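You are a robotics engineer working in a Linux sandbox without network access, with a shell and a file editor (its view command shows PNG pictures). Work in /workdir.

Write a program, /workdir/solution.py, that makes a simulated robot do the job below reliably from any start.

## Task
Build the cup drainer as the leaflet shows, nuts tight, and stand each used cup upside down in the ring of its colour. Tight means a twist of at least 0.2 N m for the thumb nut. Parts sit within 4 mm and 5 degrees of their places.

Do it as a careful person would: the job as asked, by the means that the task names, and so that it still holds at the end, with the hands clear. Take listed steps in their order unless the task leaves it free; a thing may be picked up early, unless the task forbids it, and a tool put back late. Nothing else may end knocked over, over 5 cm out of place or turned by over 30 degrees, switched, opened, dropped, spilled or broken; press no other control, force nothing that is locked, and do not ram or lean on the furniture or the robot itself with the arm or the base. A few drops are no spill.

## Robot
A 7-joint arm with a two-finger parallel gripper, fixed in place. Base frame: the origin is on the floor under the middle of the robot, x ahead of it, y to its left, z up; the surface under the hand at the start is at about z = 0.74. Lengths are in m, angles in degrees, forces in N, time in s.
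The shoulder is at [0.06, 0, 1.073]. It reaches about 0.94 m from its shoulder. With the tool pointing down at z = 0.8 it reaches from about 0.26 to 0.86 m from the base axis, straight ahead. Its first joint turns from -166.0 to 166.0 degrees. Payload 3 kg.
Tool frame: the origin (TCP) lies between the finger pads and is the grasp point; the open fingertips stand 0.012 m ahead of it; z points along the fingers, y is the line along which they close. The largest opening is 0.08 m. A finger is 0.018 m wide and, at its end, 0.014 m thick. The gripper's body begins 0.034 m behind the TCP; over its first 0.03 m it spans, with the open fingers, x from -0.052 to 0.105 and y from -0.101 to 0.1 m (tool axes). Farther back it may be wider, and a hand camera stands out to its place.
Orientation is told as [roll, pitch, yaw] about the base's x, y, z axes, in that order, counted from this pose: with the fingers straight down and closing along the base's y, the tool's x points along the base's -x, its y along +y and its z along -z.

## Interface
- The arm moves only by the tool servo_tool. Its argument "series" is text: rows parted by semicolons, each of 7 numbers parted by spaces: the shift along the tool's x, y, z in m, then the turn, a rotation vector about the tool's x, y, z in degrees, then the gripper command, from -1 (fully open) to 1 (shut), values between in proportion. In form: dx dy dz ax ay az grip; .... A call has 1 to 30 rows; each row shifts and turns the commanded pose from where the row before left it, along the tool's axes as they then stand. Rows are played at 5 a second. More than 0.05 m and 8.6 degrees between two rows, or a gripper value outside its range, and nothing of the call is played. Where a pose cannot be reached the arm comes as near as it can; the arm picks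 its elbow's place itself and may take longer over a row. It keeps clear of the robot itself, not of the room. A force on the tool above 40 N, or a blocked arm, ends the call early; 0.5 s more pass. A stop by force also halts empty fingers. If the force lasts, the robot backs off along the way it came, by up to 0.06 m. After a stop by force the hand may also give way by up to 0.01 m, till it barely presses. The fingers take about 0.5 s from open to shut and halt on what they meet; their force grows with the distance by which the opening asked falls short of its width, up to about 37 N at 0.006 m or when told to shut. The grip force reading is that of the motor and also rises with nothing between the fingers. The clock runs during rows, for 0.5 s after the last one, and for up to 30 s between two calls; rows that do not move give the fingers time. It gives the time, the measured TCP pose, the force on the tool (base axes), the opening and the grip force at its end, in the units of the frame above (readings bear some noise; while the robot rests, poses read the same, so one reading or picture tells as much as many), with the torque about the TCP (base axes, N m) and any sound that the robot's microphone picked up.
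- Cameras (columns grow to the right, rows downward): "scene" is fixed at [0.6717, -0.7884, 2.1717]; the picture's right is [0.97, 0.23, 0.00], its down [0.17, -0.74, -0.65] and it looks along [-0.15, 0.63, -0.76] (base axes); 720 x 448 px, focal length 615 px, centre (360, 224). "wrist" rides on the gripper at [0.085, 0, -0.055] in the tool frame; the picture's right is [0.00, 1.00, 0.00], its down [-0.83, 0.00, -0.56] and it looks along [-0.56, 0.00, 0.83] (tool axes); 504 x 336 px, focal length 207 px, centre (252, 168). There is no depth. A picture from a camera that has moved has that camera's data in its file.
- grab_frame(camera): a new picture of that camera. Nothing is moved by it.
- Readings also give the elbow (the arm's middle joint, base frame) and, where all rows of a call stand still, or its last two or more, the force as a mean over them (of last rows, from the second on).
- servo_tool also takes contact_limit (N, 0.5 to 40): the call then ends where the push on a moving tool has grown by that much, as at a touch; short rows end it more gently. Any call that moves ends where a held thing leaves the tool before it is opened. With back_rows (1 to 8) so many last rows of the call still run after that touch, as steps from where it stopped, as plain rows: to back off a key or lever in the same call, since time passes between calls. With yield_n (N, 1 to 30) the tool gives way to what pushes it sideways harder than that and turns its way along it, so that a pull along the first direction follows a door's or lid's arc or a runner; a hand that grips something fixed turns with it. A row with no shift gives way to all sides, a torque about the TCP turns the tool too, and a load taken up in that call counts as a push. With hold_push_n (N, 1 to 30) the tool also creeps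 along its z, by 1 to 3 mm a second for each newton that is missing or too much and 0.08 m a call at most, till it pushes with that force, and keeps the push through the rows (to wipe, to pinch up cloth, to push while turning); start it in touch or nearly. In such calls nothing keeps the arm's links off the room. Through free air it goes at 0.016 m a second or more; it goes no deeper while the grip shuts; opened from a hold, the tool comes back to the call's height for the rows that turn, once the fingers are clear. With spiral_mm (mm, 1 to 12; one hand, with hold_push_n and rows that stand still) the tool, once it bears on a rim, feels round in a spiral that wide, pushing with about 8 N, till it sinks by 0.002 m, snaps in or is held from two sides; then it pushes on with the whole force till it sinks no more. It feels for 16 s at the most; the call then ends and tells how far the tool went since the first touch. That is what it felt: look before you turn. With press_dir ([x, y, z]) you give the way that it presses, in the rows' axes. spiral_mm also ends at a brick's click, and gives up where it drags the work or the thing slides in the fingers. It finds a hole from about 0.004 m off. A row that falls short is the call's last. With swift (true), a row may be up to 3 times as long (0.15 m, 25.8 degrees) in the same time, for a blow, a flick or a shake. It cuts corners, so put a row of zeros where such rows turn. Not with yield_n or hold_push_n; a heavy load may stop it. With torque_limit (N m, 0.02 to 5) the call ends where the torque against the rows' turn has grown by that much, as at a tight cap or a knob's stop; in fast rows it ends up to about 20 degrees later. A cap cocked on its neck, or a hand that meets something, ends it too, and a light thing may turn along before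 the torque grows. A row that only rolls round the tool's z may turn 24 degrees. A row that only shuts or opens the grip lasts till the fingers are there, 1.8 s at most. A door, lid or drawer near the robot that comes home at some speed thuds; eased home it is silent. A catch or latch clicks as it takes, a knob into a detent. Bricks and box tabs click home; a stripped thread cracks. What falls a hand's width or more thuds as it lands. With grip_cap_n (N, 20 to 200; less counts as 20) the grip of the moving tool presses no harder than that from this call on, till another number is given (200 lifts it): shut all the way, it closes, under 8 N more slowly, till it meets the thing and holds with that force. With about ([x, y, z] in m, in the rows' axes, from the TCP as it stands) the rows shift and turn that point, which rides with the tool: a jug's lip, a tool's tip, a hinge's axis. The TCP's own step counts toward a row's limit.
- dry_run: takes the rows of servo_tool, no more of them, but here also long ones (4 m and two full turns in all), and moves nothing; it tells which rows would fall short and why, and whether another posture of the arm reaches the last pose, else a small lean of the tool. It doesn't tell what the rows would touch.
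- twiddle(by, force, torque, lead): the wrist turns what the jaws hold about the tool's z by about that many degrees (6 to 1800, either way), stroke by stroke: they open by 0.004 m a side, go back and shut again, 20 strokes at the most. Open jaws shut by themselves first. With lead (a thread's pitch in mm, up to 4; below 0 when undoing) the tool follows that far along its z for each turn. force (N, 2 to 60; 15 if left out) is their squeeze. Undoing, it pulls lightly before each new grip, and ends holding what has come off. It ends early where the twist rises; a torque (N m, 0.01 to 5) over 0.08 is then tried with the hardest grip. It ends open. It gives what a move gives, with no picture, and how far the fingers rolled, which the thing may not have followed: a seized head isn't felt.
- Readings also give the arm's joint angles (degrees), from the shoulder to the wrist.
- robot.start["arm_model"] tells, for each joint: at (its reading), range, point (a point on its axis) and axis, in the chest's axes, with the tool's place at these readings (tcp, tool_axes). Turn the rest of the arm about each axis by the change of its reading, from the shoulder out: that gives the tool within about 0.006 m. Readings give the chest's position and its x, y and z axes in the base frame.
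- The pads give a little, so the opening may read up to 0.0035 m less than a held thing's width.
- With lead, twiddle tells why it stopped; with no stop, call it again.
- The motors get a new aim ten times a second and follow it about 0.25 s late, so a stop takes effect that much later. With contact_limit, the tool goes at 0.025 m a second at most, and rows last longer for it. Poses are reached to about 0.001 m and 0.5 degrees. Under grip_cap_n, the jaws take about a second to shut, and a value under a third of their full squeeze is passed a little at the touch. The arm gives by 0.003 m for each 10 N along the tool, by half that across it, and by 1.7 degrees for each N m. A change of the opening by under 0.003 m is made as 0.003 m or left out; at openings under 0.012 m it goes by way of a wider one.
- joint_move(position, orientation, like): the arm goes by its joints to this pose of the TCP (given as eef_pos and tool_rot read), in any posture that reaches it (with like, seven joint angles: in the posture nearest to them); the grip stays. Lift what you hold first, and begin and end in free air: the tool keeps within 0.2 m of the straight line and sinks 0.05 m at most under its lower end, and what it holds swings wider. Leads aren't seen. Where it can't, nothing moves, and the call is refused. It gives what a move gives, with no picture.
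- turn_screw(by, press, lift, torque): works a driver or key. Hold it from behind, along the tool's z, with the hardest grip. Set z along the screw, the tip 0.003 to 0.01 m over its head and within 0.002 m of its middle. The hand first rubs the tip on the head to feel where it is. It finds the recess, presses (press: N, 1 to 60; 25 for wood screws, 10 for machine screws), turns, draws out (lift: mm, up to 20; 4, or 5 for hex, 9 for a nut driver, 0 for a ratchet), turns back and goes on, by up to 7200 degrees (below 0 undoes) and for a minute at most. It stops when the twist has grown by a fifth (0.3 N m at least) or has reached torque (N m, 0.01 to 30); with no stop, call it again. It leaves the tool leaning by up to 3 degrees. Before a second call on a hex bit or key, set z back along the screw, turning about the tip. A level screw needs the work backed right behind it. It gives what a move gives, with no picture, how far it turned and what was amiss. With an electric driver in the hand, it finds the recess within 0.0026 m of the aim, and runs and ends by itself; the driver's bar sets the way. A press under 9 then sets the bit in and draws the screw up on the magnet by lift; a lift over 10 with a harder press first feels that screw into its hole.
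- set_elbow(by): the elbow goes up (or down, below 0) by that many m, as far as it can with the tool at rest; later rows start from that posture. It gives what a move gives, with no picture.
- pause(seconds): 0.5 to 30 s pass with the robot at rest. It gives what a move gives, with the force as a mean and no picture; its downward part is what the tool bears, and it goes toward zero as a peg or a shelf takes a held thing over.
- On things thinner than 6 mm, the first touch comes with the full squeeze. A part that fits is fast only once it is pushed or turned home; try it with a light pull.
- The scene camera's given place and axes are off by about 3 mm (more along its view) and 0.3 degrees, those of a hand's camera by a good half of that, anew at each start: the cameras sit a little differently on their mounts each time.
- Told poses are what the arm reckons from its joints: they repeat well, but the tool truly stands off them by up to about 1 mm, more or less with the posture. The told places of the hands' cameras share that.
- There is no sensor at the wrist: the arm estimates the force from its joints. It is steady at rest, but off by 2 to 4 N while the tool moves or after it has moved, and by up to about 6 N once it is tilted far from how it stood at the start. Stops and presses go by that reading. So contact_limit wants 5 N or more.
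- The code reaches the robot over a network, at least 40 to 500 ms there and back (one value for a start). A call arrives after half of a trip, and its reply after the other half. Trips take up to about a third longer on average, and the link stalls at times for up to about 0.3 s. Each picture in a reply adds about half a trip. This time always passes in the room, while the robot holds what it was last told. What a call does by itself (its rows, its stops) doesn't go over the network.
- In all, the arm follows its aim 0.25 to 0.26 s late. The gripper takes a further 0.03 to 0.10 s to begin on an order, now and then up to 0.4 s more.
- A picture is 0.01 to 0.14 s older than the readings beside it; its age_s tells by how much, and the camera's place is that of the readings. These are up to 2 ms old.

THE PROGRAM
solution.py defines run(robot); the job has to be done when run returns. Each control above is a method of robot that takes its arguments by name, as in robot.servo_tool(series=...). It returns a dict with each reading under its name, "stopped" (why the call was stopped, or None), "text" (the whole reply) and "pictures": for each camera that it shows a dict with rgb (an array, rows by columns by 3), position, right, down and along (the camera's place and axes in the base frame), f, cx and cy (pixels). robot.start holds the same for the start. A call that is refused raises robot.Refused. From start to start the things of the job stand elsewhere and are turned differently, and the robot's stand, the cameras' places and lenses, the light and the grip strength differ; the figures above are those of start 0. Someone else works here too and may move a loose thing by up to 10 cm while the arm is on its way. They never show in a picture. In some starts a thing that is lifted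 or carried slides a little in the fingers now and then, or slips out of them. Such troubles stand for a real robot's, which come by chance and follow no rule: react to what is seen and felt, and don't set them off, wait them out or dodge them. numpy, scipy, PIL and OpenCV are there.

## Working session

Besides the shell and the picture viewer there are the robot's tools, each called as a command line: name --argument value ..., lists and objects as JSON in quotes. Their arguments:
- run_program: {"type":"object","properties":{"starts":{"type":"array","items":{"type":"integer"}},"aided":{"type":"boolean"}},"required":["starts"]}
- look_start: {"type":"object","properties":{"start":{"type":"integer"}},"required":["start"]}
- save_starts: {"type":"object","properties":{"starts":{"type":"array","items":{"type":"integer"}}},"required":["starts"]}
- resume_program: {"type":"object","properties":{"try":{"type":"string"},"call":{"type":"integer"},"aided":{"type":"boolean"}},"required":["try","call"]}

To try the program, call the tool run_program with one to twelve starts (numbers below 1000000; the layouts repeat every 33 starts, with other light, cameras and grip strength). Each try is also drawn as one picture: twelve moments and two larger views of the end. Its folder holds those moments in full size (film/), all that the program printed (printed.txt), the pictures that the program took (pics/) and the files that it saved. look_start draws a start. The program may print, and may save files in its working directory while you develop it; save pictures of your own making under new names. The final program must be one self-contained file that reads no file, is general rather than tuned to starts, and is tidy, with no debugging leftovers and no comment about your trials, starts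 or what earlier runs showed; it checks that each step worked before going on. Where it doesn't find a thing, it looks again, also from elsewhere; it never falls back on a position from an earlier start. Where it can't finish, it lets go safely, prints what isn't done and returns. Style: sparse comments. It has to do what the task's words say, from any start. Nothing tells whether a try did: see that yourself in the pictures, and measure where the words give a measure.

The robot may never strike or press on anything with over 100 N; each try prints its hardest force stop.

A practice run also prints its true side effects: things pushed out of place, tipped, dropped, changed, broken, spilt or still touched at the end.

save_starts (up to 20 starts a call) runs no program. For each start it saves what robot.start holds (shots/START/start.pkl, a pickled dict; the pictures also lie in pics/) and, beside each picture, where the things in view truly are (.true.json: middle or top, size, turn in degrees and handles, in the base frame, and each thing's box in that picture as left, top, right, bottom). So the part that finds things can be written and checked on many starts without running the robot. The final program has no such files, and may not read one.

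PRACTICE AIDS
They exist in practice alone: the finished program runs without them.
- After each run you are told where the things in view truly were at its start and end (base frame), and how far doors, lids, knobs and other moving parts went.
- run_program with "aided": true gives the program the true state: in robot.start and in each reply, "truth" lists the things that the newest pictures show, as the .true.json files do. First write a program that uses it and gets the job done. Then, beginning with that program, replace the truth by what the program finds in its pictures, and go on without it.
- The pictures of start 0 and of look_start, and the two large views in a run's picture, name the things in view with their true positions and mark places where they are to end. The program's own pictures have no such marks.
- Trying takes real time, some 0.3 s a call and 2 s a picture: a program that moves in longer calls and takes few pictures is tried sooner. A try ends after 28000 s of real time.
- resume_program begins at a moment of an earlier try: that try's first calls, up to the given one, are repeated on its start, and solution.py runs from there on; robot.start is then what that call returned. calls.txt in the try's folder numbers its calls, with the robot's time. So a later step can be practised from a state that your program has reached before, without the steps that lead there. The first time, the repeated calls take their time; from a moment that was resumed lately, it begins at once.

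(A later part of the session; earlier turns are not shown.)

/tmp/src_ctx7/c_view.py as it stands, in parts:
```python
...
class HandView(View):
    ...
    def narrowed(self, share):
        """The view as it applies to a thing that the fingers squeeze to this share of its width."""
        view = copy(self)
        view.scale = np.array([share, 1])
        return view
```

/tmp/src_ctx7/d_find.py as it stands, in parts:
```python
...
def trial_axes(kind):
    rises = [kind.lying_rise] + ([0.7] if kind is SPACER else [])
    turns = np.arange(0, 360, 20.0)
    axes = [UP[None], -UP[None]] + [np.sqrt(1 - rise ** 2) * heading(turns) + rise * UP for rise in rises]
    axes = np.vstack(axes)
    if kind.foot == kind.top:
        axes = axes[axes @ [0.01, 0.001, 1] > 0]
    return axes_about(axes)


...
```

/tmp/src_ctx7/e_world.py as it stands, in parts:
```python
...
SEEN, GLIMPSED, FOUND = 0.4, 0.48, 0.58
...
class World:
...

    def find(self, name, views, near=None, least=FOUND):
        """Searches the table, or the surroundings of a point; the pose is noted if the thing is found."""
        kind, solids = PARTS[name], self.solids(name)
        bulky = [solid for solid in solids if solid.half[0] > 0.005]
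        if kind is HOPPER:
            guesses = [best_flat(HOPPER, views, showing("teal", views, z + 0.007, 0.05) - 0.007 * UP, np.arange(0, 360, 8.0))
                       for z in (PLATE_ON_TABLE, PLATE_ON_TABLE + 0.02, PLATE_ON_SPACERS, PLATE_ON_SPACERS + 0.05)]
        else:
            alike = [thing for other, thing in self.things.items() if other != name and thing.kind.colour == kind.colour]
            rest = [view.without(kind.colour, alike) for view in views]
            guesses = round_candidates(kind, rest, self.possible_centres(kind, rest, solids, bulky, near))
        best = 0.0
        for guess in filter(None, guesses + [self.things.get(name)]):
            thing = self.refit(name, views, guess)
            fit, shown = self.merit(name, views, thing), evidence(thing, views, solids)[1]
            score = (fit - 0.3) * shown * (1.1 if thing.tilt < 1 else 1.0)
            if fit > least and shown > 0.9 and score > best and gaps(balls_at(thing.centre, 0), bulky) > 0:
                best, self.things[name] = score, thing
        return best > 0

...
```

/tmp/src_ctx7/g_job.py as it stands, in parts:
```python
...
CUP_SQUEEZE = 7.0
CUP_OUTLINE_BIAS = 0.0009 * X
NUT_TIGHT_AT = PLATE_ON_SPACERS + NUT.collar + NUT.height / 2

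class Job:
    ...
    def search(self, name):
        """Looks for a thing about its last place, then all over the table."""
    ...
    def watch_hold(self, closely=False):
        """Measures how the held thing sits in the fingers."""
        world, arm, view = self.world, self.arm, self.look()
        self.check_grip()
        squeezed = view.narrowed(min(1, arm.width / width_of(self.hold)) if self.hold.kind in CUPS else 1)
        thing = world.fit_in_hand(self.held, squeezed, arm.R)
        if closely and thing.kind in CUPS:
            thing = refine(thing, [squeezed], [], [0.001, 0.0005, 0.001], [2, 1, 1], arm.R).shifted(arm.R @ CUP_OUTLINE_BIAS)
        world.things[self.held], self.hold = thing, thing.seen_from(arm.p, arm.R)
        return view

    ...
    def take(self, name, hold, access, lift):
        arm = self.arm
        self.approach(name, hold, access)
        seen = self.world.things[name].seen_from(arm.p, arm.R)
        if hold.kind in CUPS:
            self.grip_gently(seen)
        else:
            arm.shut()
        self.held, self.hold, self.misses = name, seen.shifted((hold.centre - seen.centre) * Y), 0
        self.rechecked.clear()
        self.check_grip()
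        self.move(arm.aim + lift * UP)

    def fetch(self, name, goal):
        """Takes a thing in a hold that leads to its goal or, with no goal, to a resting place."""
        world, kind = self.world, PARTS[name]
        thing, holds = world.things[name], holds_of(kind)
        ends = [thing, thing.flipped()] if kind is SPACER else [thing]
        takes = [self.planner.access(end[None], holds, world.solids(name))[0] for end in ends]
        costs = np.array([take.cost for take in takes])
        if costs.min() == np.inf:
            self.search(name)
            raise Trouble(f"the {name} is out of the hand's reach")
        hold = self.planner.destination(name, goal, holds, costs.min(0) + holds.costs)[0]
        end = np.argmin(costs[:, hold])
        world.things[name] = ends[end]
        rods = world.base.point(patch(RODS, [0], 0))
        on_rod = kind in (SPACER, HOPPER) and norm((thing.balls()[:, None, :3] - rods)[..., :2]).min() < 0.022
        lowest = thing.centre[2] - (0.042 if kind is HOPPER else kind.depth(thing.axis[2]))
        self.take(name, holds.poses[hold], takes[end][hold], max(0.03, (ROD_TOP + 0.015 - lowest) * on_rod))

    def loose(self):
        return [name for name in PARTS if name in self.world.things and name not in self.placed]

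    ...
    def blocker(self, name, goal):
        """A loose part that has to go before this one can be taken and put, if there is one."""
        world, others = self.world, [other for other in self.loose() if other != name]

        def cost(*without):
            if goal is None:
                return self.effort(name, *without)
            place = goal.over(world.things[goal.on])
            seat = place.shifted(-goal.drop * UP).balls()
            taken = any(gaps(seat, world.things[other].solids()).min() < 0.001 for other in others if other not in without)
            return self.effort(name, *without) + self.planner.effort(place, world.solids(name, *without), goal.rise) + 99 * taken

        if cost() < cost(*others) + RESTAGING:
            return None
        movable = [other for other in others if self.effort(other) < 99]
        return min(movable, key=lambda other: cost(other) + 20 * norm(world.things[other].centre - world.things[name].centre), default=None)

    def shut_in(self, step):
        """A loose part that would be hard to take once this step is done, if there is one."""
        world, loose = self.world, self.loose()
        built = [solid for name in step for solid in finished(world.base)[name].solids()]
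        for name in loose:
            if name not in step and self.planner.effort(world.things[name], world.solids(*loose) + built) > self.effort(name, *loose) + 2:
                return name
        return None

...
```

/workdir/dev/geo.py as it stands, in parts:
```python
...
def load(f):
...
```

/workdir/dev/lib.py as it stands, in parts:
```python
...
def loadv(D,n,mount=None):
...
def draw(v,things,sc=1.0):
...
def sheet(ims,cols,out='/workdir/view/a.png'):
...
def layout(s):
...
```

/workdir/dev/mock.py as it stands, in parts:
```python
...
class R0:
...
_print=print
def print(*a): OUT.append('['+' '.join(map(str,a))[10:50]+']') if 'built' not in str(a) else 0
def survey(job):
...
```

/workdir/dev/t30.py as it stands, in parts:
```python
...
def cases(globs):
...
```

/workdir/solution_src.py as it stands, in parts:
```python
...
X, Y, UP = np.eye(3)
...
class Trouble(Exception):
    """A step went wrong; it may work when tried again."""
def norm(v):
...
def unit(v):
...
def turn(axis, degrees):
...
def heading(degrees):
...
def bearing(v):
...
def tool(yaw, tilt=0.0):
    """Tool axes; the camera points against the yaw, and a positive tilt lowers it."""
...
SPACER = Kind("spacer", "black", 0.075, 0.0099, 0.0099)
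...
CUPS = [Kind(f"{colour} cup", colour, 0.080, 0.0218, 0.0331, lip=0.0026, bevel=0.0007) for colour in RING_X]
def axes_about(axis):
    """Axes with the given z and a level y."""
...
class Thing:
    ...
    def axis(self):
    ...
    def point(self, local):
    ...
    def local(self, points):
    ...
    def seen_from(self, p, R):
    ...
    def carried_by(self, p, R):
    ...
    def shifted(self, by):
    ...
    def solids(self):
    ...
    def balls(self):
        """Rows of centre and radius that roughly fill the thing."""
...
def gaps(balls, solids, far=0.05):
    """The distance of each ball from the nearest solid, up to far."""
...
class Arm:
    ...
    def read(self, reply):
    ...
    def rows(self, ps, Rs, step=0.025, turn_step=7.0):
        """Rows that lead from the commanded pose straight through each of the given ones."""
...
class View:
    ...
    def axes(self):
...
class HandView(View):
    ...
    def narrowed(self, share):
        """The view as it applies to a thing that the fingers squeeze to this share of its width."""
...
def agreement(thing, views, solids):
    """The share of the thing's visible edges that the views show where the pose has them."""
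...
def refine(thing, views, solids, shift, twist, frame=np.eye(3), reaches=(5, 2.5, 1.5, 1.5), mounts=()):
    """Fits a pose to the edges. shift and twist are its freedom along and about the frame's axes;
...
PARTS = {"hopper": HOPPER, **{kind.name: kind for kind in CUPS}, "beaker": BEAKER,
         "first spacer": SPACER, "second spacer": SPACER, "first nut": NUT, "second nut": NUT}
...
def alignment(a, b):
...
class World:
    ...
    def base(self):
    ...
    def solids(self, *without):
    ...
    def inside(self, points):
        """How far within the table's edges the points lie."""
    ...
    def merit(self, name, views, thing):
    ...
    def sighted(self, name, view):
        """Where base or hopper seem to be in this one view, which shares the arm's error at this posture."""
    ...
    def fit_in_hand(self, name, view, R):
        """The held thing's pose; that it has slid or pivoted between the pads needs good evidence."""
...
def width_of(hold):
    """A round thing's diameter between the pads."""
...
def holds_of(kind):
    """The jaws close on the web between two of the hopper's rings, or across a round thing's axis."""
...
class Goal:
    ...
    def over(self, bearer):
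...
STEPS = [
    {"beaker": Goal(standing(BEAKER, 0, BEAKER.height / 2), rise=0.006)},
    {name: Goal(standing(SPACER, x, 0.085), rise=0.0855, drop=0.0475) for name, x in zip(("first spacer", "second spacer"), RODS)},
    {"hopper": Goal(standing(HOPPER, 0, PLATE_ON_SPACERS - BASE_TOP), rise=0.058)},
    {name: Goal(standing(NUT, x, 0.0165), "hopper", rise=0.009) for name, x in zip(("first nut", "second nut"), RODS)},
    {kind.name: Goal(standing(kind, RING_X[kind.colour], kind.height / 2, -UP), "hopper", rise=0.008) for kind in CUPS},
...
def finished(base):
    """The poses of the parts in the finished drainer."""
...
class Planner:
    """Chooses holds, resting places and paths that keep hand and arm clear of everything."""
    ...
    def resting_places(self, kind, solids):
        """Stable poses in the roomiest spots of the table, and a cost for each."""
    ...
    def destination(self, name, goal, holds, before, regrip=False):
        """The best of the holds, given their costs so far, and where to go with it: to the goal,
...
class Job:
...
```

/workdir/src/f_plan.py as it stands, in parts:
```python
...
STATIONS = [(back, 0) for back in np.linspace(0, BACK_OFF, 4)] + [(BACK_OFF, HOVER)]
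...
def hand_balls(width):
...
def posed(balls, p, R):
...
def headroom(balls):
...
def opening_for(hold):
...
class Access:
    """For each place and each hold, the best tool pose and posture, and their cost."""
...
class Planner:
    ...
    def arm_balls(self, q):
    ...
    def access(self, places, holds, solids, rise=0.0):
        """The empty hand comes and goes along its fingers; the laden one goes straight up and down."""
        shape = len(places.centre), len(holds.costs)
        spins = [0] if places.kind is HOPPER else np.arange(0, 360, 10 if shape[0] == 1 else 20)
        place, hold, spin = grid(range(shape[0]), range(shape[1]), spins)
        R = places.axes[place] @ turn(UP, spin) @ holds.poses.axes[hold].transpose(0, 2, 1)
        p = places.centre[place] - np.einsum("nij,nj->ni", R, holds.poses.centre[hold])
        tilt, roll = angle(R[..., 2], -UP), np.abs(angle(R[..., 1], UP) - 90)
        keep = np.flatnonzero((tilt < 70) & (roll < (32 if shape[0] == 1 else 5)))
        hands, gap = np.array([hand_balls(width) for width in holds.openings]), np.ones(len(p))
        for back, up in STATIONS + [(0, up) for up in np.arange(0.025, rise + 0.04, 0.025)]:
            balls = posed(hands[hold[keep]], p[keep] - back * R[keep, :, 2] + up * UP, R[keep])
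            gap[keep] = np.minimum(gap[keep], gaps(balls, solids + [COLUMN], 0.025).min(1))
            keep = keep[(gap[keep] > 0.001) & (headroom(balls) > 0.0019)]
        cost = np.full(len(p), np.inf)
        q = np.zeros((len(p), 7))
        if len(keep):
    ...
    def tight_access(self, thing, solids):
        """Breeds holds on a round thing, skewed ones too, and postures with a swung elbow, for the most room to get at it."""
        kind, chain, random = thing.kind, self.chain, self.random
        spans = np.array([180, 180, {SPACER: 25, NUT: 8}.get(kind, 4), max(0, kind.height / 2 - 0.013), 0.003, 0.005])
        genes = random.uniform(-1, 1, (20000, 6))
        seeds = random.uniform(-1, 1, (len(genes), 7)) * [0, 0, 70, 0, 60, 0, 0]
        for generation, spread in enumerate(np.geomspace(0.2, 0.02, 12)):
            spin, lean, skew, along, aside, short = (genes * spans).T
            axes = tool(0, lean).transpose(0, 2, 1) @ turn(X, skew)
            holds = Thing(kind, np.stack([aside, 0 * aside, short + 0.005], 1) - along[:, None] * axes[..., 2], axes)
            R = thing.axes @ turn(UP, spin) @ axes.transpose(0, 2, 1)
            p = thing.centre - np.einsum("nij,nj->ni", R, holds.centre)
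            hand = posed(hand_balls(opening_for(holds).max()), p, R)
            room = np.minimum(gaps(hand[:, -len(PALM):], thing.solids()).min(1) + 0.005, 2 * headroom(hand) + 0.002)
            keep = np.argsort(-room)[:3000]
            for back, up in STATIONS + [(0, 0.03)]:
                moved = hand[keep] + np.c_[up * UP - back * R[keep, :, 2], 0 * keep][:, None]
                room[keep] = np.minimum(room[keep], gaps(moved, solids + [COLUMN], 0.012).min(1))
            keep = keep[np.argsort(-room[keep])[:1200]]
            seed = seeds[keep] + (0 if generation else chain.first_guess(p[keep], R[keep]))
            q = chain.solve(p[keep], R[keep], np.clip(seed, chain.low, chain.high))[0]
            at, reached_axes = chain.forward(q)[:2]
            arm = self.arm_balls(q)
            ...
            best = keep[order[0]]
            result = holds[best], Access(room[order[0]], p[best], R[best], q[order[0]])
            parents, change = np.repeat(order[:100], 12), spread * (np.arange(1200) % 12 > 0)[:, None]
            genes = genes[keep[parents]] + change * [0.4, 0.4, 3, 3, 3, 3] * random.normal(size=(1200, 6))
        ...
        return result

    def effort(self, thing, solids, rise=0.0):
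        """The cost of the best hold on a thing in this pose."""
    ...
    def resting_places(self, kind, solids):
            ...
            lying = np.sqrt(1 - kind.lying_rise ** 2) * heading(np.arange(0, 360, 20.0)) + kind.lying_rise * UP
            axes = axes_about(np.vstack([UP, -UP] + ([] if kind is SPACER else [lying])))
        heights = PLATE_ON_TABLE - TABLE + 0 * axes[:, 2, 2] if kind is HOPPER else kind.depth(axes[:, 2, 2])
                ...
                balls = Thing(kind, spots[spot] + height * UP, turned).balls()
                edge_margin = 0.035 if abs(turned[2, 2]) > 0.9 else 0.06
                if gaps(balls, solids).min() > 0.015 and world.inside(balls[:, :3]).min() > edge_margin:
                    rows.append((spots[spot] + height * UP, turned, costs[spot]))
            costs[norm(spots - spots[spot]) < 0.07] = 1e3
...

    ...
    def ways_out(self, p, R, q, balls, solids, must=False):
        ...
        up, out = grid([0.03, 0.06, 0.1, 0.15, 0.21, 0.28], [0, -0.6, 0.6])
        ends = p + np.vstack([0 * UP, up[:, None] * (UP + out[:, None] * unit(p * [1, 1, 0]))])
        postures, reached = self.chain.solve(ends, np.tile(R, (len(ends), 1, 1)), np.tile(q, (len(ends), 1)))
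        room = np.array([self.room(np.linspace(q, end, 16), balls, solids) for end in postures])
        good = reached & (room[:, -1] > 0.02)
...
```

```bash
cd /workdir; python - <<'EOF'
s=open('src/f_plan.py').read()
s=s.replace("2 * headroom(hand) + 0.002)","4 * headroom(hand))")
s=s.replace("(tilt < 70) &","(tilt < (75 if shape[1] == 1 else 68)) &")
s=s.replace('''            axes = axes_about(np.vstack([UP, -UP] + ([] if kind is SPACER else [lying])))''','''            axes = axes_about(np.vstack([UP, -UP, lying]))''')
s=s.replace('''                edge_margin = 0.035 if abs(turned[2, 2]) > 0.9 else 0.06
                if gaps(balls, solids).min() > 0.015 and world.inside(balls[:, :3]).min() > edge_margin:
                    rows.append((spots[spot] + height * UP, turned, costs[spot]))''','''                rolls = abs(turned[2, 2]) < 0.9
                if gaps(balls, solids).min() > 0.015 and world.inside(balls[:, :3]).min() > (0.06 if rolls else 0.035):
                    rows.append((spots[spot] + height * UP, turned, costs[spot] + 3 * (rolls and kind is SPACER)))''')
s=s.replace('''        ends = p + np.vstack([0 * UP, up[:, None] * (UP + out[:, None] * unit(p * [1, 1, 0]))])
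''','''        ends = p + np.vstack([0 * UP, up[:, None] * (UP + out[:, None] * unit(p * [1, 1, 0])), -np.outer([0.06, 0.12], R[:, 2])])
''')
s=s.replace("np.linspace(q, end, 16)","np.linspace(postures[0], end, 16)")
s=s.replace('''            result = holds[best], Access(room[order[0]], p[best], R[best], q[order[0]])
''','''            result = room[order[0]], holds[best], Access(0.0, p[best], R[best], q[order[0]])
''')
s=s.replace("for the most room to get at it.","for the most room to get at it.\n        Returns that room, the hold and the access.")
open('src/f_plan.py','w').write(s)
s=open('src/g_job.py').read()
s=s.replace('''        self.held, self.hold, self.misses = name, seen.shifted((hold.centre - seen.centre) * Y), 0
''','''        self.hold = seen.shifted((hold.centre - seen.centre) * Y).carried_by(0, alignment(seen.axis, seen.axis * [1, 0, 1]))
        self.held, self.misses = name, 0
''')
s=s.replace('''        if costs.min() == np.inf:
            self.search(name)
            raise Trouble(f"the {name} is out of the hand's reach")
''','''        if costs.min() == np.inf:
            return self.fetch_from_tight_spot(name)
''')
s=s.replace('''    def loose(self):''','''    def fetch_from_tight_spot(self, name):
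        """Takes a thing that no usual hold gets at, or first a part that is in the way."""
        world, planner = self.world, self.planner
        for ignored in [] if name == "hopper" else [[], self.movable(name)]:
            room, hold, access = planner.tight_access(world.things[name], world.solids(name, *ignored))
            if room > 0.003:
                hands = [posed(hand_balls(opening_for(hold)), access.p - back * access.R[:, 2] + up * UP, access.R) for back, up in STATIONS]
                swept = np.vstack([*hands, *planner.arm_balls(access.q[None])])
                in_the_way = [other for other in ignored if gaps(swept, world.things[other].solids()).min() < room]
                return self.fetch(in_the_way[0], None) if in_the_way else self.take(name, hold, access, 0.03)
        self.search(name)
        raise Trouble(f"the {name} is out of the hand's reach")

    def movable(self, name):
        return [other for other in self.loose() if other != name and self.effort(other) < 99]

    def loose(self):''')
s=s.replace('''        movable = [other for other in others if self.effort(other) < 99]
        return min(movable, key=lambda other: cost(other) + 20 * norm(world.things[other].centre - world.things[name].centre), default=None)
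''','''        centre = world.things[name].centre
        return min(self.movable(name), key=lambda other: cost(other) + 20 * norm(world.things[other].centre - centre), default=None)
''')
s=s.replace('''            if name not in step and self.planner.effort(world.things[name], world.solids(*loose) + built) > self.effort(name, *loose) + 2:
                return name''','''            later = self.planner.effort(world.things[name], world.solids(*loose) + built)
            if name not in step and later > min(90, self.effort(name, *loose) + 2):
                return name''')
open('src/g_job.py','w').write(s)
s=open('src/d_find.py').read()
s=s.replace("rises = [kind.lying_rise] + ([0.7] if kind is SPACER else [])","rises = [kind.lying_rise] + [0.7] * (kind is SPACER) + [-0.45] * (kind in CUPS)")
open('src/d_find.py','w').write(s)
EOF
grep -n "put hopper \[.*0.04" -A5 runs/041_start17/log.txt | cut -c1-150; python dev/mock.py 6 26
```

```text
140:[c399 v69 t952 cpu71] put hopper [0.082 0.    0.04 ] tilt180
141-  hold v70 0.71/0.9 a0.59 [ 0.9 -0.3 24.5] lean179.2 side-1.1 w 0.0474 13.3 (0.9 -0.7 -1.6) 178/180
142-  sighted hopper [-0.  -0.8 -0. ] -0.02
143-  hold v71 0.71/0.5 a0.50 [ 0.9 -0.3 24.5] lean179.2 side-1.1 w 0.0474 13.1 (1.2 -0.6 -1.7) 180/179
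144-  lower True [-0.5  0.  -0.9] yaw90 tilt-1 roll-1
145-  left v72 0.74/0.6 a0.64 off [-1.6 -0.3 -0. ] (1.1 -0.8 -0.8) 180/180
--
174:[c500 v88 t1110 cpu85] put hopper [-0.082  0.     0.04 ] tilt180
175-  hold v89 0.58/0.9 a0.44 [ 0.7 -0.2 26.2] lean-180.0 side0.3 w 0.0474 14.5 (0.5 -1.1 -1.0) 180/176
176-  sighted hopper [ 0.3 -0.9 -0.2] -0.02
177-  hold v90 0.51/0.5 a0.48 [ 0.7 -0.2 26.2] lean-180.0 side0.3 w 0.0474 13.7 (0.5 -0.6 -1.4) 180/176
178-  lower True [-0.2  0.  -0.7] yaw90 tilt0 roll0
179-[c515 v91 t1132 cpu86] SEARCH orange cup
--
208:[c601 v107 t1270 cpu100] put hopper [0.   0.   0.04] tilt180
209-  hold v108 0.67/0.9 a0.42 [ 1.6 -0.4 25. ] lean-179.9 side1.1 w 0.0477 16.0 (-0.1 -2.7 -0.5) 179/176
210-  sighted hopper [ 0.2 -0.9 -0.1] -0.01
211-  hold v109 0.75/0.5 a0.53 [ 1.6 -0.4 25. ] lean-179.9 side1.1 w 0.0477 16.1 (-0.1 -2.0 -1.0) 180/175
212-  lower True [ 0.2 -0.3  0.7] yaw90 tilt1 roll1
213-  left v110 0.70/0.6 a0.66 off [1.8 0.5 0.1] (-0.5 -0.2 -0.6) 180/180
6 |be10 10@0.34,-0.14|nu48 48@0.38,0.02|be0 0|sp0 0|sp0 0|nu0 0@0.34,-0.14|ho0 0|nu0 0|nu0 0|G30 50@0.32,-0.14|G50 50@0.32,-0.14|G0 0|O30 50@0.32,-0.14|O50 50@0.32,-0.14|O0 0|T40 40@0.32,-0.14|T50 50@0.32,-0.14|T0 0 89
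26 |sp56 13@0.32,-0.14|be0 0|sp0 0|sp40 50@0.28,-0.14|sp0 0|nu0 0@0.28,-0.14|ho0 0|nu0 0|nu0 0 [there is no way to put the orange cup do] [there is no way to put the orange cup do] [there is no way to put the orange cup do] [there is no way to put the orange cup do] [there is no way to put the orange cup do] [there is no way to put the orange cup do] [there is no way to put the orange cup do] [there is no way to put the orange cup do] [there is no way to put the green cup dow] [there is no way to put the green cup dow 280
```

```bash
cd /workdir; cat > dev/t38.py <<'EOF'
exec(open('/workdir/dev/lib.py').read())
ims=[]
for a in sys.argv[1:]:
    D,n=a.split(':'); v,w=loadv('runs/'+D,int(n)); name=v.d['held']; R=v.d['R']; t0=w.things[name]; hold=t0.seen_from(v.d['p'],R); vv=v.narrowed(min(1,v.d['w']/width_of(hold)))
    fh=w.fit_in_hand(name,vv,R); t=refine(fh,[vv],[],[0.001,0.0005,0.001],[2,1,1],R)
    h=t.seen_from(v.d['p'],R); tt=[x for x in v.d['truth'] if name.split()[0] in x['name']][0]
    print(a,(h.centre*1e3).round(1),np.degrees(h.axis).round(1),'true',((np.array(tt['centre'])-v.d['p'])@R*1e3).round(1),tt['tilt'],tt['size'],'share',vv.scale[0].round(3))
    ims.append(draw(vv,[t],3.0)[3*70:3*300,3*172:3*332])
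sheet(ims,4)
EOF
python dev/t38.py 041_start17:70 041_start17:89 041_start17:108 041_start11:$(grep -A1 "put hopper \[0.082" runs/041_start11/log.txt | grep -o "hold v[0-9]*" | tr -dc 0-9)
```

```text
041_start17:70 [ 0.  -0.3 24.5] [-0.8 -1.1 57.3] true [ 0.2  0.5 22.9] 180 [0.071, 0.069, 0.08] share 0.992
041_start17:89 [-0.2 -0.2 26.2] [ 0.   0.2 57.3] true [-0.4  0.3 25.2] 176 [0.071, 0.069, 0.08] share 1.0
041_start17:108 [ 0.7 -0.4 25. ] [ 0.1  1.1 57.3] true [-1.1 -0.5 24.5] 176 [0.071, 0.069, 0.08] share 0.997
041_start11:84 [-0.1 -0.3 25.5] [-0.4  0.3 57.3] true [ 1.2  0.2 24.5] 176 [0.071, 0.069, 0.08] share 1
```

View /workdir/view/a.png

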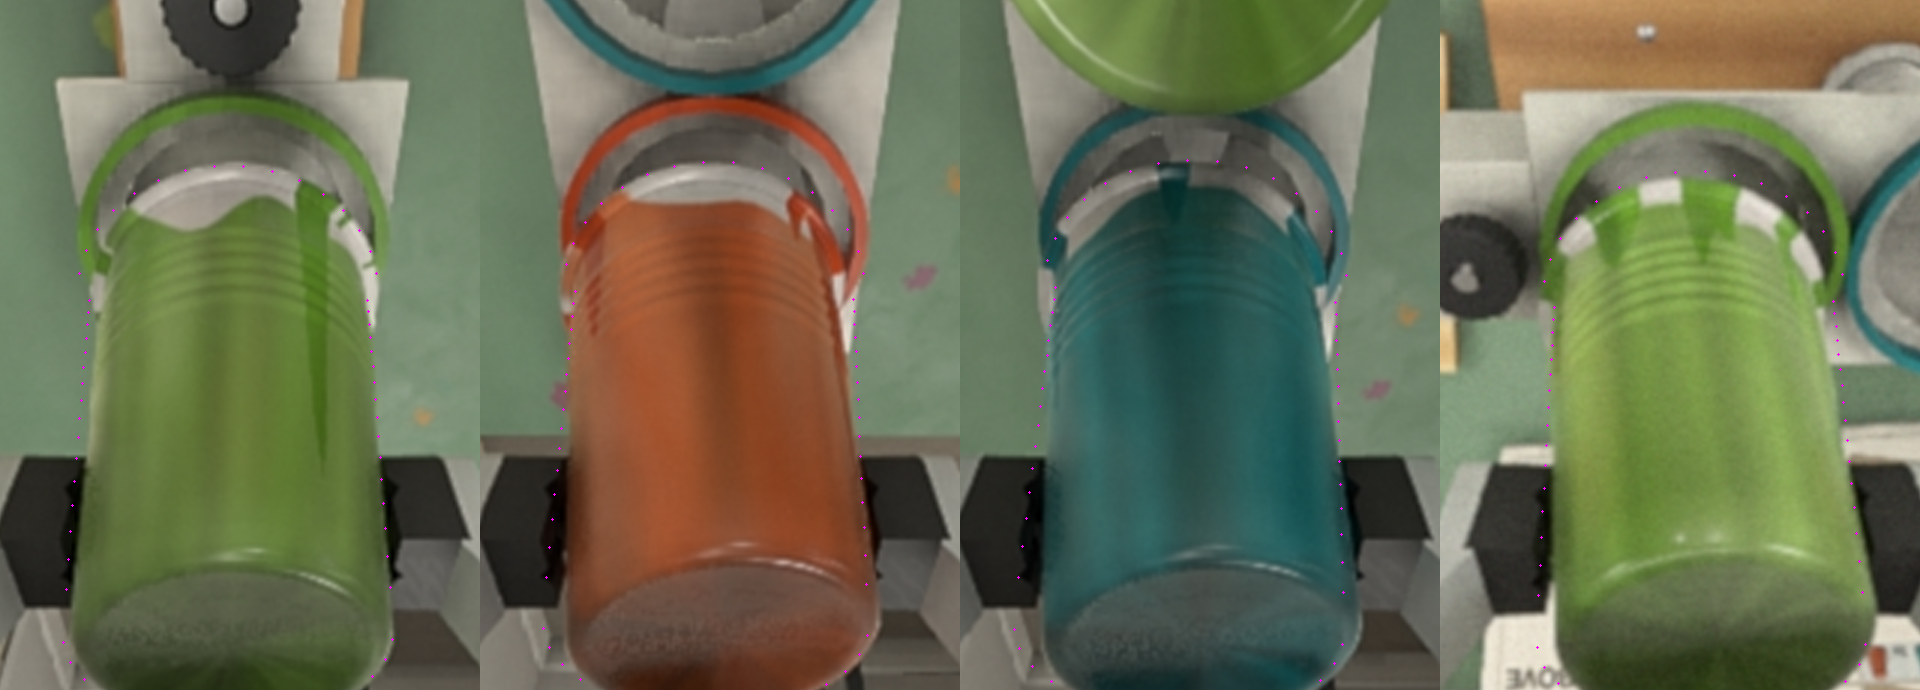

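```bash
cd /workdir; cat > dev/t39.py <<'EOF'
exec(open('/workdir/dev/t30.py').read().split("if __name__")[0])
def one(c):
    tag,x,V,T,h=c
    (v1,w1),(v2,w2),(v3,w3)=V; name=v1.d['held']; R=v2.d['R']; c=[np.array(t['centre']) for t in T]; p1,R1=v1.d['p'],v1.d['R']
    t0=w1.things[name]; hold=t0.seen_from(p1,R1); sh=min(1,v1.d['w']/width_of(hold)); vv=v1.narrowed(sh)
    ring=np.array(h['centre'])+x*heading(h['yaw'])
    fh=w1.fit_in_hand(name,vv,R1); est={'tight':refine(fh,[vv],[],[0.001,0.0005,0.001],[2,1,1],R1)}
    hs=fh.seen_from(p1,R1); C={}
    for s in (0.91,0.94,0.97,1.0):
        u=v1.narrowed(s)
        for k in (-3.5,0,3.5):
            st=hs.carried_by(0,turn(X,k-np.degrees(-hs.axis[1]))).carried_by(p1,R1)
            t=refine(st,[u],[],[0.001,0.0005,0.001],[2,1,1],R1); C[s,k]=(agreement(t,[u],[]),w1.merit(name,[u],t),t)
    b=max(C,key=lambda k:C[k][0]); est['agree']=C[b][2]; est['merit']=C[max(C,key=lambda k:C[k][1])][2]
    for s in (0.91,0.94,0.97): est[s]=C[max([k for k in C if k[0]==s],key=lambda k:C[k][0])][2]; est[s,0]=C[s,0][2]
    hp=w1.sighted('hopper',v1); out={}; Rl=tool(bearing(-R[:,0]))
    for k,t in est.items():
        m=t.seen_from(p1,R1).carried_by(v2.d['p'],R); m=m.centre+0.04*m.axis
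        out[k]=(((m-hp.point([x,0,0]))-(c[2]-ring))@Rl)[:2]*1e3
    return tag,out,b,C[b][0],sh,C[b][2].tilt,T[0]['tilt']
res=[one(c) for c in cases(sys.argv[1:])]
for k in res[0][1]:
    E=np.array([r[1][k] for r in res]); print(k,E.mean(0).round(2),E.std(0).round(2),np.abs(E-E.mean(0)).max(0).round(1))
print(' '.join(f"{r[2][0]}/{r[4]:.2f}:{r[5]:.0f}/{r[6]}" for r in res))
EOF
python dev/t39.py '023_*' '035_*' '041_*'
```

```text
tight [-0.9   0.14] [0.78 1.05] [2.7 3. ]
agree [-0.78 -0.09] [0.78 0.9 ] [2.2 3.1]
merit [-0.76 -0.1 ] [0.79 0.8 ] [2.3 2.8]
0.91 [-0.58  0.38] [0.84 1.61] [2.6 3.9]
(0.91, 0) [-0.51  0.54] [0.87 1.03] [2.7 3. ]
0.94 [-0.73  0.02] [0.77 0.96] [2.5 2.6]
(0.94, 0) [-0.69  0.17] [0.8  0.99] [2.6 2.7]
0.97 [-0.81 -0.11] [0.77 1.06] [2.2 4.3]
(0.97, 0) [-0.78  0.06] [0.8  1.03] [2.2 3.7]
0.94/0.99:179/179 0.97/1.00:179/179 1.0/1.00:180/178 0.94/1.00:177/179 0.97/1.00:177/177 0.97/1.00:178/178 0.97/1.00:177/177 0.94/0.99:179/180 0.97/0.99:179/178 0.97/1.00:180/179 0.97/1.00:180/178 0.94/1.00:177/176 0.97/1.00:178/178 0.97/1.00:180/180 0.94/0.98:179/178 0.97/1.00:179/179 0.97/0.91:179/176 0.97/1.00:177/176 0.94/0.96:178/179 0.94/1.00:180/179 0.94/0.98:179/180 0.94/1.00:177/176 0.94/0.99:180/179 0.94/1.00:180/179 0.94/0.99:179/179 0.97/0.99:177/177 0.94/1.00:177/177 0.91/0.97:178/177 0.94/1.00:177/176 0.97/1.00:179/180 0.97/1.00:180/179 0.97/0.99:179/179 0.97/1.00:179/179 0.94/0.99:179/180 0.97/1.00:178/177 0.97/1.00:178/177 0.94/0.99:178/178 0.94/0.98:176/176 0.94/0.99:179/180 0.94/0.96:178/179 0.97/1.00:178/176 0.97/1.00:179/179 0.97/1.00:178/177 0.94/1.00:177/176 0.94/1.00:177/176 0.97/0.98:179/178 0.94/0.99:179/179 0.94/0.99:179/180 0.94/0.97:176/176 0.91/0.99:178/180 0.94/1.00:177/176 0.94/0.98:179/178 0.97/0.99:179/179 0.97/1.00:180/180 0.94/0.99:178/178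 0.97/0.99:179/179 0.97/0.99:180/179 0.94/1.00:176/176 0.97/1.00:177/177 0.97/1.00:177/177
```

```bash
cd /workdir; python - <<'EOF'
s=open('dev/t39.py').read()
a=s.index("    fh=w1.fit_in_hand"); b=s.index("    hp=w1.sighted")
s=s[:a]+'''    est={}
    for d in (0.0014,0.002):
        sh=min(1,(v1.d['w']-d)/width_of(hold)); u=v1.narrowed(sh); fh=w1.fit_in_hand(name,u,R1); est[d,'fih']=fh; hs=fh.seen_from(p1,R1)
        for nm,(shf,tw) in {'a':([0.001,0.0005,0.001],[2,1,1]),'b':([0.0007,0.0005,0.001],[1.5,0.7,1])}.items():
            T3=[refine(hs.carried_by(0,turn(X,k)).carried_by(p1,R1),[u],[],shf,tw,R1) for k in (-3.,0.,3.)]
            est[d,nm]=max(T3,key=lambda t:w1.merit(name,[u],t))
'''+s[b:]
s=s.replace("return tag,out,b,C[b][0],sh,C[b][2].tilt,T[0]['tilt']","return tag,out").rsplit("print(' '",1)[0]
open('dev/t40.py','w').write(s)
EOF
python dev/t40.py '023_*' '035_*' '041_*'; sed -i 's/(75 if shape\[1\] == 1 else 68)/(76 if shape[1] == 1 else 71)/' src/f_plan.py; python dev/mock.py 26
```

```text
(0.0014, 'fih') [-0.68  0.31] [1.05 1.02] [2.8 2.4]
(0.0014, 'a') [-0.87 -0.19] [0.96 0.73] [2.9 2.1]
(0.0014, 'b') [-0.81 -0.19] [0.98 0.79] [2.9 2.1]
(0.002, 'fih') [-0.79  0.26] [1.08 1.07] [2.8 3.7]
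(0.002, 'a') [-0.89 -0.17] [0.99 0.79] [3.  2.2]
(0.002, 'b') [-0.86 -0.18] [1.   0.79] [2.9 2.2]
26 |sp57 14@0.32,-0.14|be0 0|sp0 0|sp40 50@0.28,-0.14|sp0 0|nu0 0@0.28,-0.14|ho0 0|nu0 0|nu0 0 [there is no way to put the orange cup do] [there is no way to put the orange cup do] [there is no way to put the orange cup do] [there is no way to put the orange cup do] [there is no way to put the orange cup do] [there is no way to put the orange cup do] [there is no way to put the orange cup do] [there is no way to put the orange cup do] [there is no way to put the green cup dow] [there is no way to put the green cup dow 269
```

```bash
cd /workdir; python - <<'EOF'
s=open('dev/t40.py').read()
s=s.replace("fh=w1.fit_in_hand(name,u,R1)","fh=w1.fit_in_hand(name,vv,R1)").replace("(0.0014,0.002)","(0.001,0.0015)")
open('dev/t40.py','w').write(s)
EOF
python dev/t40.py '023_*' '035_*' '041_*' &
cat > dev/t41.py <<'EOF'
exec(open('/workdir/dev/lib.py').read())
w,ch=layout(26); pl=Planner(ch,w); F=finished(w.base)
for n in PARTS:
    if 'cup' not in n: w.things[n]=F[n]
n='orange cup'; goal=STEPS[4][n]; so=w.solids(n); us=holds_of(PARTS[n])
print(pl.access(goal.over(w.things['hopper'])[None],us,so,goal.rise).cost[0].round(1))
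print(pl.access(w.things[n][None],us,so).cost[0].round(1))
later=so+[s for o,t in F.items() if o!=n for s in t.solids()]
P,c=pl.resting_places(PARTS[n],later); print(len(c),np.unique(np.c_[w.base.local(P.centre)[:,:2],c].round(2),axis=0)); print(len(w.mailer))
EOF
python dev/t41.py; wait
```

```text
[ 0.1  0.8  3.   6.5 11.5 20.  28.7 42.7  inf  inf  inf  inf  inf  inf  inf  inf  inf  inf  inf  inf  inf  inf  inf  inf  inf  inf  inf  inf  inf 41.4 27.4 18.2 11.5  6.5  2.9  0.8]
[ inf  inf  inf  inf  inf  inf  inf  inf  inf  inf  inf 10.4  4.7  2.4  1.4  0.8  0.4  0.2  0.2  0.3  0.7  1.5  2.9  4.3  inf  inf  inf  inf  inf  inf  inf  inf  inf  inf  inf  inf]
48 [[-0.24 -0.04  1.1 ]
 [-0.24  0.04  1.19]
 [-0.16 -0.14  1.05]
 [-0.08 -0.14  0.81]
 [-0.   -0.14  0.8 ]
 [ 0.08 -0.14  0.8 ]
 [ 0.16 -0.14  0.8 ]
 [ 0.24 -0.16  0.93]
 [ 0.32 -0.14  0.81]]
1377
(0.001, 'fih') [-0.6   0.51] [0.89 1.26] [2.9 3.5]
(0.001, 'a') [-0.86 -0.14] [0.73 0.98] [2.1 3.7]
(0.001, 'b') [-0.75 -0.21] [0.79 1.07] [2.3 3.8]
(0.0015, 'fih') [-0.6   0.51] [0.89 1.26] [2.9 3.5]
(0.0015, 'a') [-0.81 -0.21] [0.77 0.8 ] [2.1 2.4]
(0.0015, 'b') [-0.73 -0.11] [0.79 1.02] [2.5 3.7]
```

```bash
cd /workdir; cat >> dev/t41.py <<'EOF'
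there=pl.access(P,us,later).cost
for i in range(len(c)): print(w.base.local(P.centre[i])[:2].round(2),round(P[i].tilt),round(bearing(P.axis[i])),np.flatnonzero(np.isfinite(there[i]))*10-180) if P[i].tilt>1 and i%3==0 else 0
EOF
python dev/t41.py | tail -14
```

```text
[ 0.08 -0.14] 80 120 [-130 -120 -110  110]
[ 0.08 -0.14] 80 -20 [-130 -120 -110 -100  -90   90  100  110]
[-0.   -0.14] 80 100 [-130 -120 -110 -100  -90  -80   80   90  100  110]
[-0.   -0.14] 80 -40 []
[ 0.16 -0.14] 180 -180 [-180 -170 -160 -150 -140 -130  110  120  130  140  150  160  170]
[ 0.16 -0.14] 80 140 [-130 -120 -110 -100  -90  -80   80   90  100  110]
[-0.08 -0.14] 80 120 [-130 -120 -110  110]
[-0.08 -0.14] 80 -20 [-120 -110 -100  -90   90  100  110]
[ 0.32 -0.14] 80 100 [-130 -120 -110 -100  -90  -80  -70  -60   40   50   60   70   80   90  100  110]
[ 0.32 -0.14] 80 -40 [-130 -120 -110 -100  -90  -80  -70  -60   60   70   80   90  100  110]
[ 0.24 -0.16] 180 -180 [-180 -170 -160 -150 -140 -130  110  120  130  140  150  160  170]
[-0.16 -0.14] 80 100 [-130 -120 -110 -100  -90  -80   80   90  100  110]
[-0.16 -0.14] 80 -40 [-80]
[-0.24 -0.04] 180 -180 [-180 -170 -160 -150 -140 -130  110  120  130  140  150  160  170]
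```

```bash
cd /workdir; cat > dev/t42.py <<'EOF'
sys_argv=__import__('sys').argv; exec(open('/workdir/dev/mock.py').read())
OUT=[]; Job.s=26; j=Job(R0(pickle.load(open('/workdir/shots/26/start.pkl','rb')))); j.survey(); w=j.world; pl=j.planner; F=finished(w.base)
_print(w.table)
for k,t in w.things.items(): _print('  ',k,w.base.local(t.centre).round(3),t.axis.round(2),round(bearing(t.axes[:,0])-bearing(w.base.axes[:,0])))
for n in PARTS:
    if 'cup' not in n: w.things[n]=F[n]
n='orange cup'; goal=STEPS[4][n]; so=w.solids(n); us=holds_of(PARTS[n])
_print(pl.access(goal.over(w.things['hopper'])[None],us,so,goal.rise).cost[0].round(1))
b=pl.access(w.things[n][None],us,so).cost[0]; _print(b.round(1))
later=so+[s for o,t in F.items() if o!=n for s in t.solids()]
P,c=pl.resting_places(PARTS[n],later); _print(len(c),np.unique(np.c_[w.base.local(P.centre)[:,:2],c].round(2),axis=0))
_print(pl.destination(n,goal,us,b))
EOF
python dev/t42.py 2>&1 | tail -32 | cut -c1-200
```

```text
[[-0.3  -0.22]
 [ 0.88  0.58]]
   base [0. 0. 0.] [ 0. -0.  1.] 0
   peg board [ 0.224  0.036 -0.02 ] [0. 0. 1.] 90
   first leaflet [ 0.067  0.17  -0.02 ] [0. 0. 1.] -1
   second leaflet [ 0.552  0.246 -0.02 ] [0. 0. 1.] 0
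   hopper [-0.022 -0.161  0.022] [-0.  0.  1.] 3
   orange cup [-0.247  0.028  0.021] [-0.  0.  1.] 43
   teal cup [-0.257  0.267  0.021] [ 0. -0.  1.] 45
   green cup [-0.263 -0.148  0.022] [ 0. -0.  1.] 48
   beaker [ 0.192 -0.133  0.015] [-0. -0.  1.] 45
   first spacer [-0.07   0.089  0.018] [-0.  0.  1.] 45
   second spacer [0.245 0.161 0.013] [0.52 0.51 0.68] 86
   first nut [ 0.116  0.105 -0.011] [-0. -0.  1.] 45
   second nut [ 0.232 -0.041 -0.001] [-0.  0.  1.] 45
[ 0.1  0.8  3.   6.5 11.5 20.  28.7 42.7  inf  inf  inf  inf  inf  inf  inf  inf  inf  inf  inf  inf  inf  inf  inf  inf  inf  inf  inf  inf  inf 41.4 27.4 18.2 11.5  6.5  2.9  0.8]
[ inf  inf  inf  inf  inf  inf  inf  inf  inf  inf  inf 10.5  4.7  2.4  1.4  0.8  0.4  0.3  0.2  0.3  0.7  1.5  2.9  4.3  inf  inf  inf  inf  inf  inf  inf  inf  inf  inf  inf  inf]
14 [[-0.16 -0.14  1.05]
 [-0.08 -0.14  0.81]
 [-0.   -0.14  0.8 ]
 [ 0.08 -0.14  0.8 ]
 [ 0.16 -0.14  0.8 ]
 [ 0.28 -0.14  1.  ]
 [ 0.36 -0.14  1.43]]
Traceback (most recent call last):
  File "/workdir/dev/t42.py", line 12, in <module>
    _print(pl.destination(n,goal,us,b))
           ~~~~~~~~~~~~~~^^^^^^^^^^^^^
  File "/workdir/solution_src.py", line 1212, in destination
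    raise Trouble(f"there is no way to put the {name} down")
Trouble: there is no way to put the orange cup down
```

```bash
cd /workdir; python - <<'EOF'
s=open('src/f_plan.py').read()
s=s.replace('''                rolls = abs(turned[2, 2]) < 0.9
                if gaps(balls, solids).min() > 0.015 and world.inside(balls[:, :3]).min() > (0.06 if rolls else 0.035):
                    rows.append((spots[spot] + height * UP, turned, costs[spot] + 3 * (rolls and kind is SPACER)))''','''                margin = world.inside(balls[:, :3]).min()
                rolling = (abs(turned[2, 2]) < 0.9) * (100 * max(0, 0.06 - margin) + 3 * (kind is SPACER))
                if gaps(balls, solids).min() > 0.015 and margin > 0.035:
                    rows.append((spots[spot] + height * UP, turned, costs[spot] + rolling))''')
open('src/f_plan.py','w').write(s)
s=open('src/g_job.py').read()
a=s.index("        squeezed = view.narrowed("); b=s.index("        world.things[self.held], self.hold = thing")
s=s[:a]+'''        cup = self.hold.kind in CUPS
        thing = world.fit_in_hand(self.held, view.narrowed(arm.width / width_of(self.hold)) if cup else view, arm.R)
        if cup and closely:
            thing = world.with_side_tilt(self.held, view.narrowed((arm.width - 0.0015) / width_of(self.hold)), thing, arm.p, arm.R)
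'''+s[b:]
s=s.replace("CUP_OUTLINE_BIAS = 0.0009 * X\n","")
open('src/g_job.py','w').write(s)
s=open('src/c_view.py').read()
s=s.replace("view.scale = np.array([share, 1])","view.scale = np.array([min(share, 1), 1])")
open('src/c_view.py','w').write(s)
s=open('src/e_world.py').read()
s=s.replace('''    def find(self, name, views, near=None, least=FOUND):''','''    def with_side_tilt(self, name, view, cup, p, R):
        """The pose of a held cup, which may hang askew between the pads and whose outline looks a little too far off."""
        starts = [cup.seen_from(p, R).carried_by(p, R @ turn(X, tilt)) for tilt in (-3, 0, 3)]
        fits = [refine(start, [view], [], [0.001, 0.0005, 0.001], [2, 1, 1], R) for start in starts]
        return max(fits, key=lambda fit: self.merit(name, [view], fit)).shifted(0.0008 * R[:, 0])

    def find(self, name, views, near=None, least=FOUND):''')
open('src/e_world.py','w').write(s)
EOF
python dev/t42.py 2>&1 | tail -3 | cut -c1-200; sh dev/mk.sh dev/log.py
```

```text
(np.int64(23), Goal(pose=Thing(kind=Kind(name='orange cup', colour='orange', height=0.08, foot=0.0218, top=0.0331, lip=0.0026, collar=0.0, bevel=0.0007), centre=array([ 0.28  , -0.14  ,  0.0083]), axe
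       [ 0.0982, -0.8187,  0.5658],
       [-0.9853, -0.0001,  0.1709]])), on='base', rise=0.0, drop=0.0))
```

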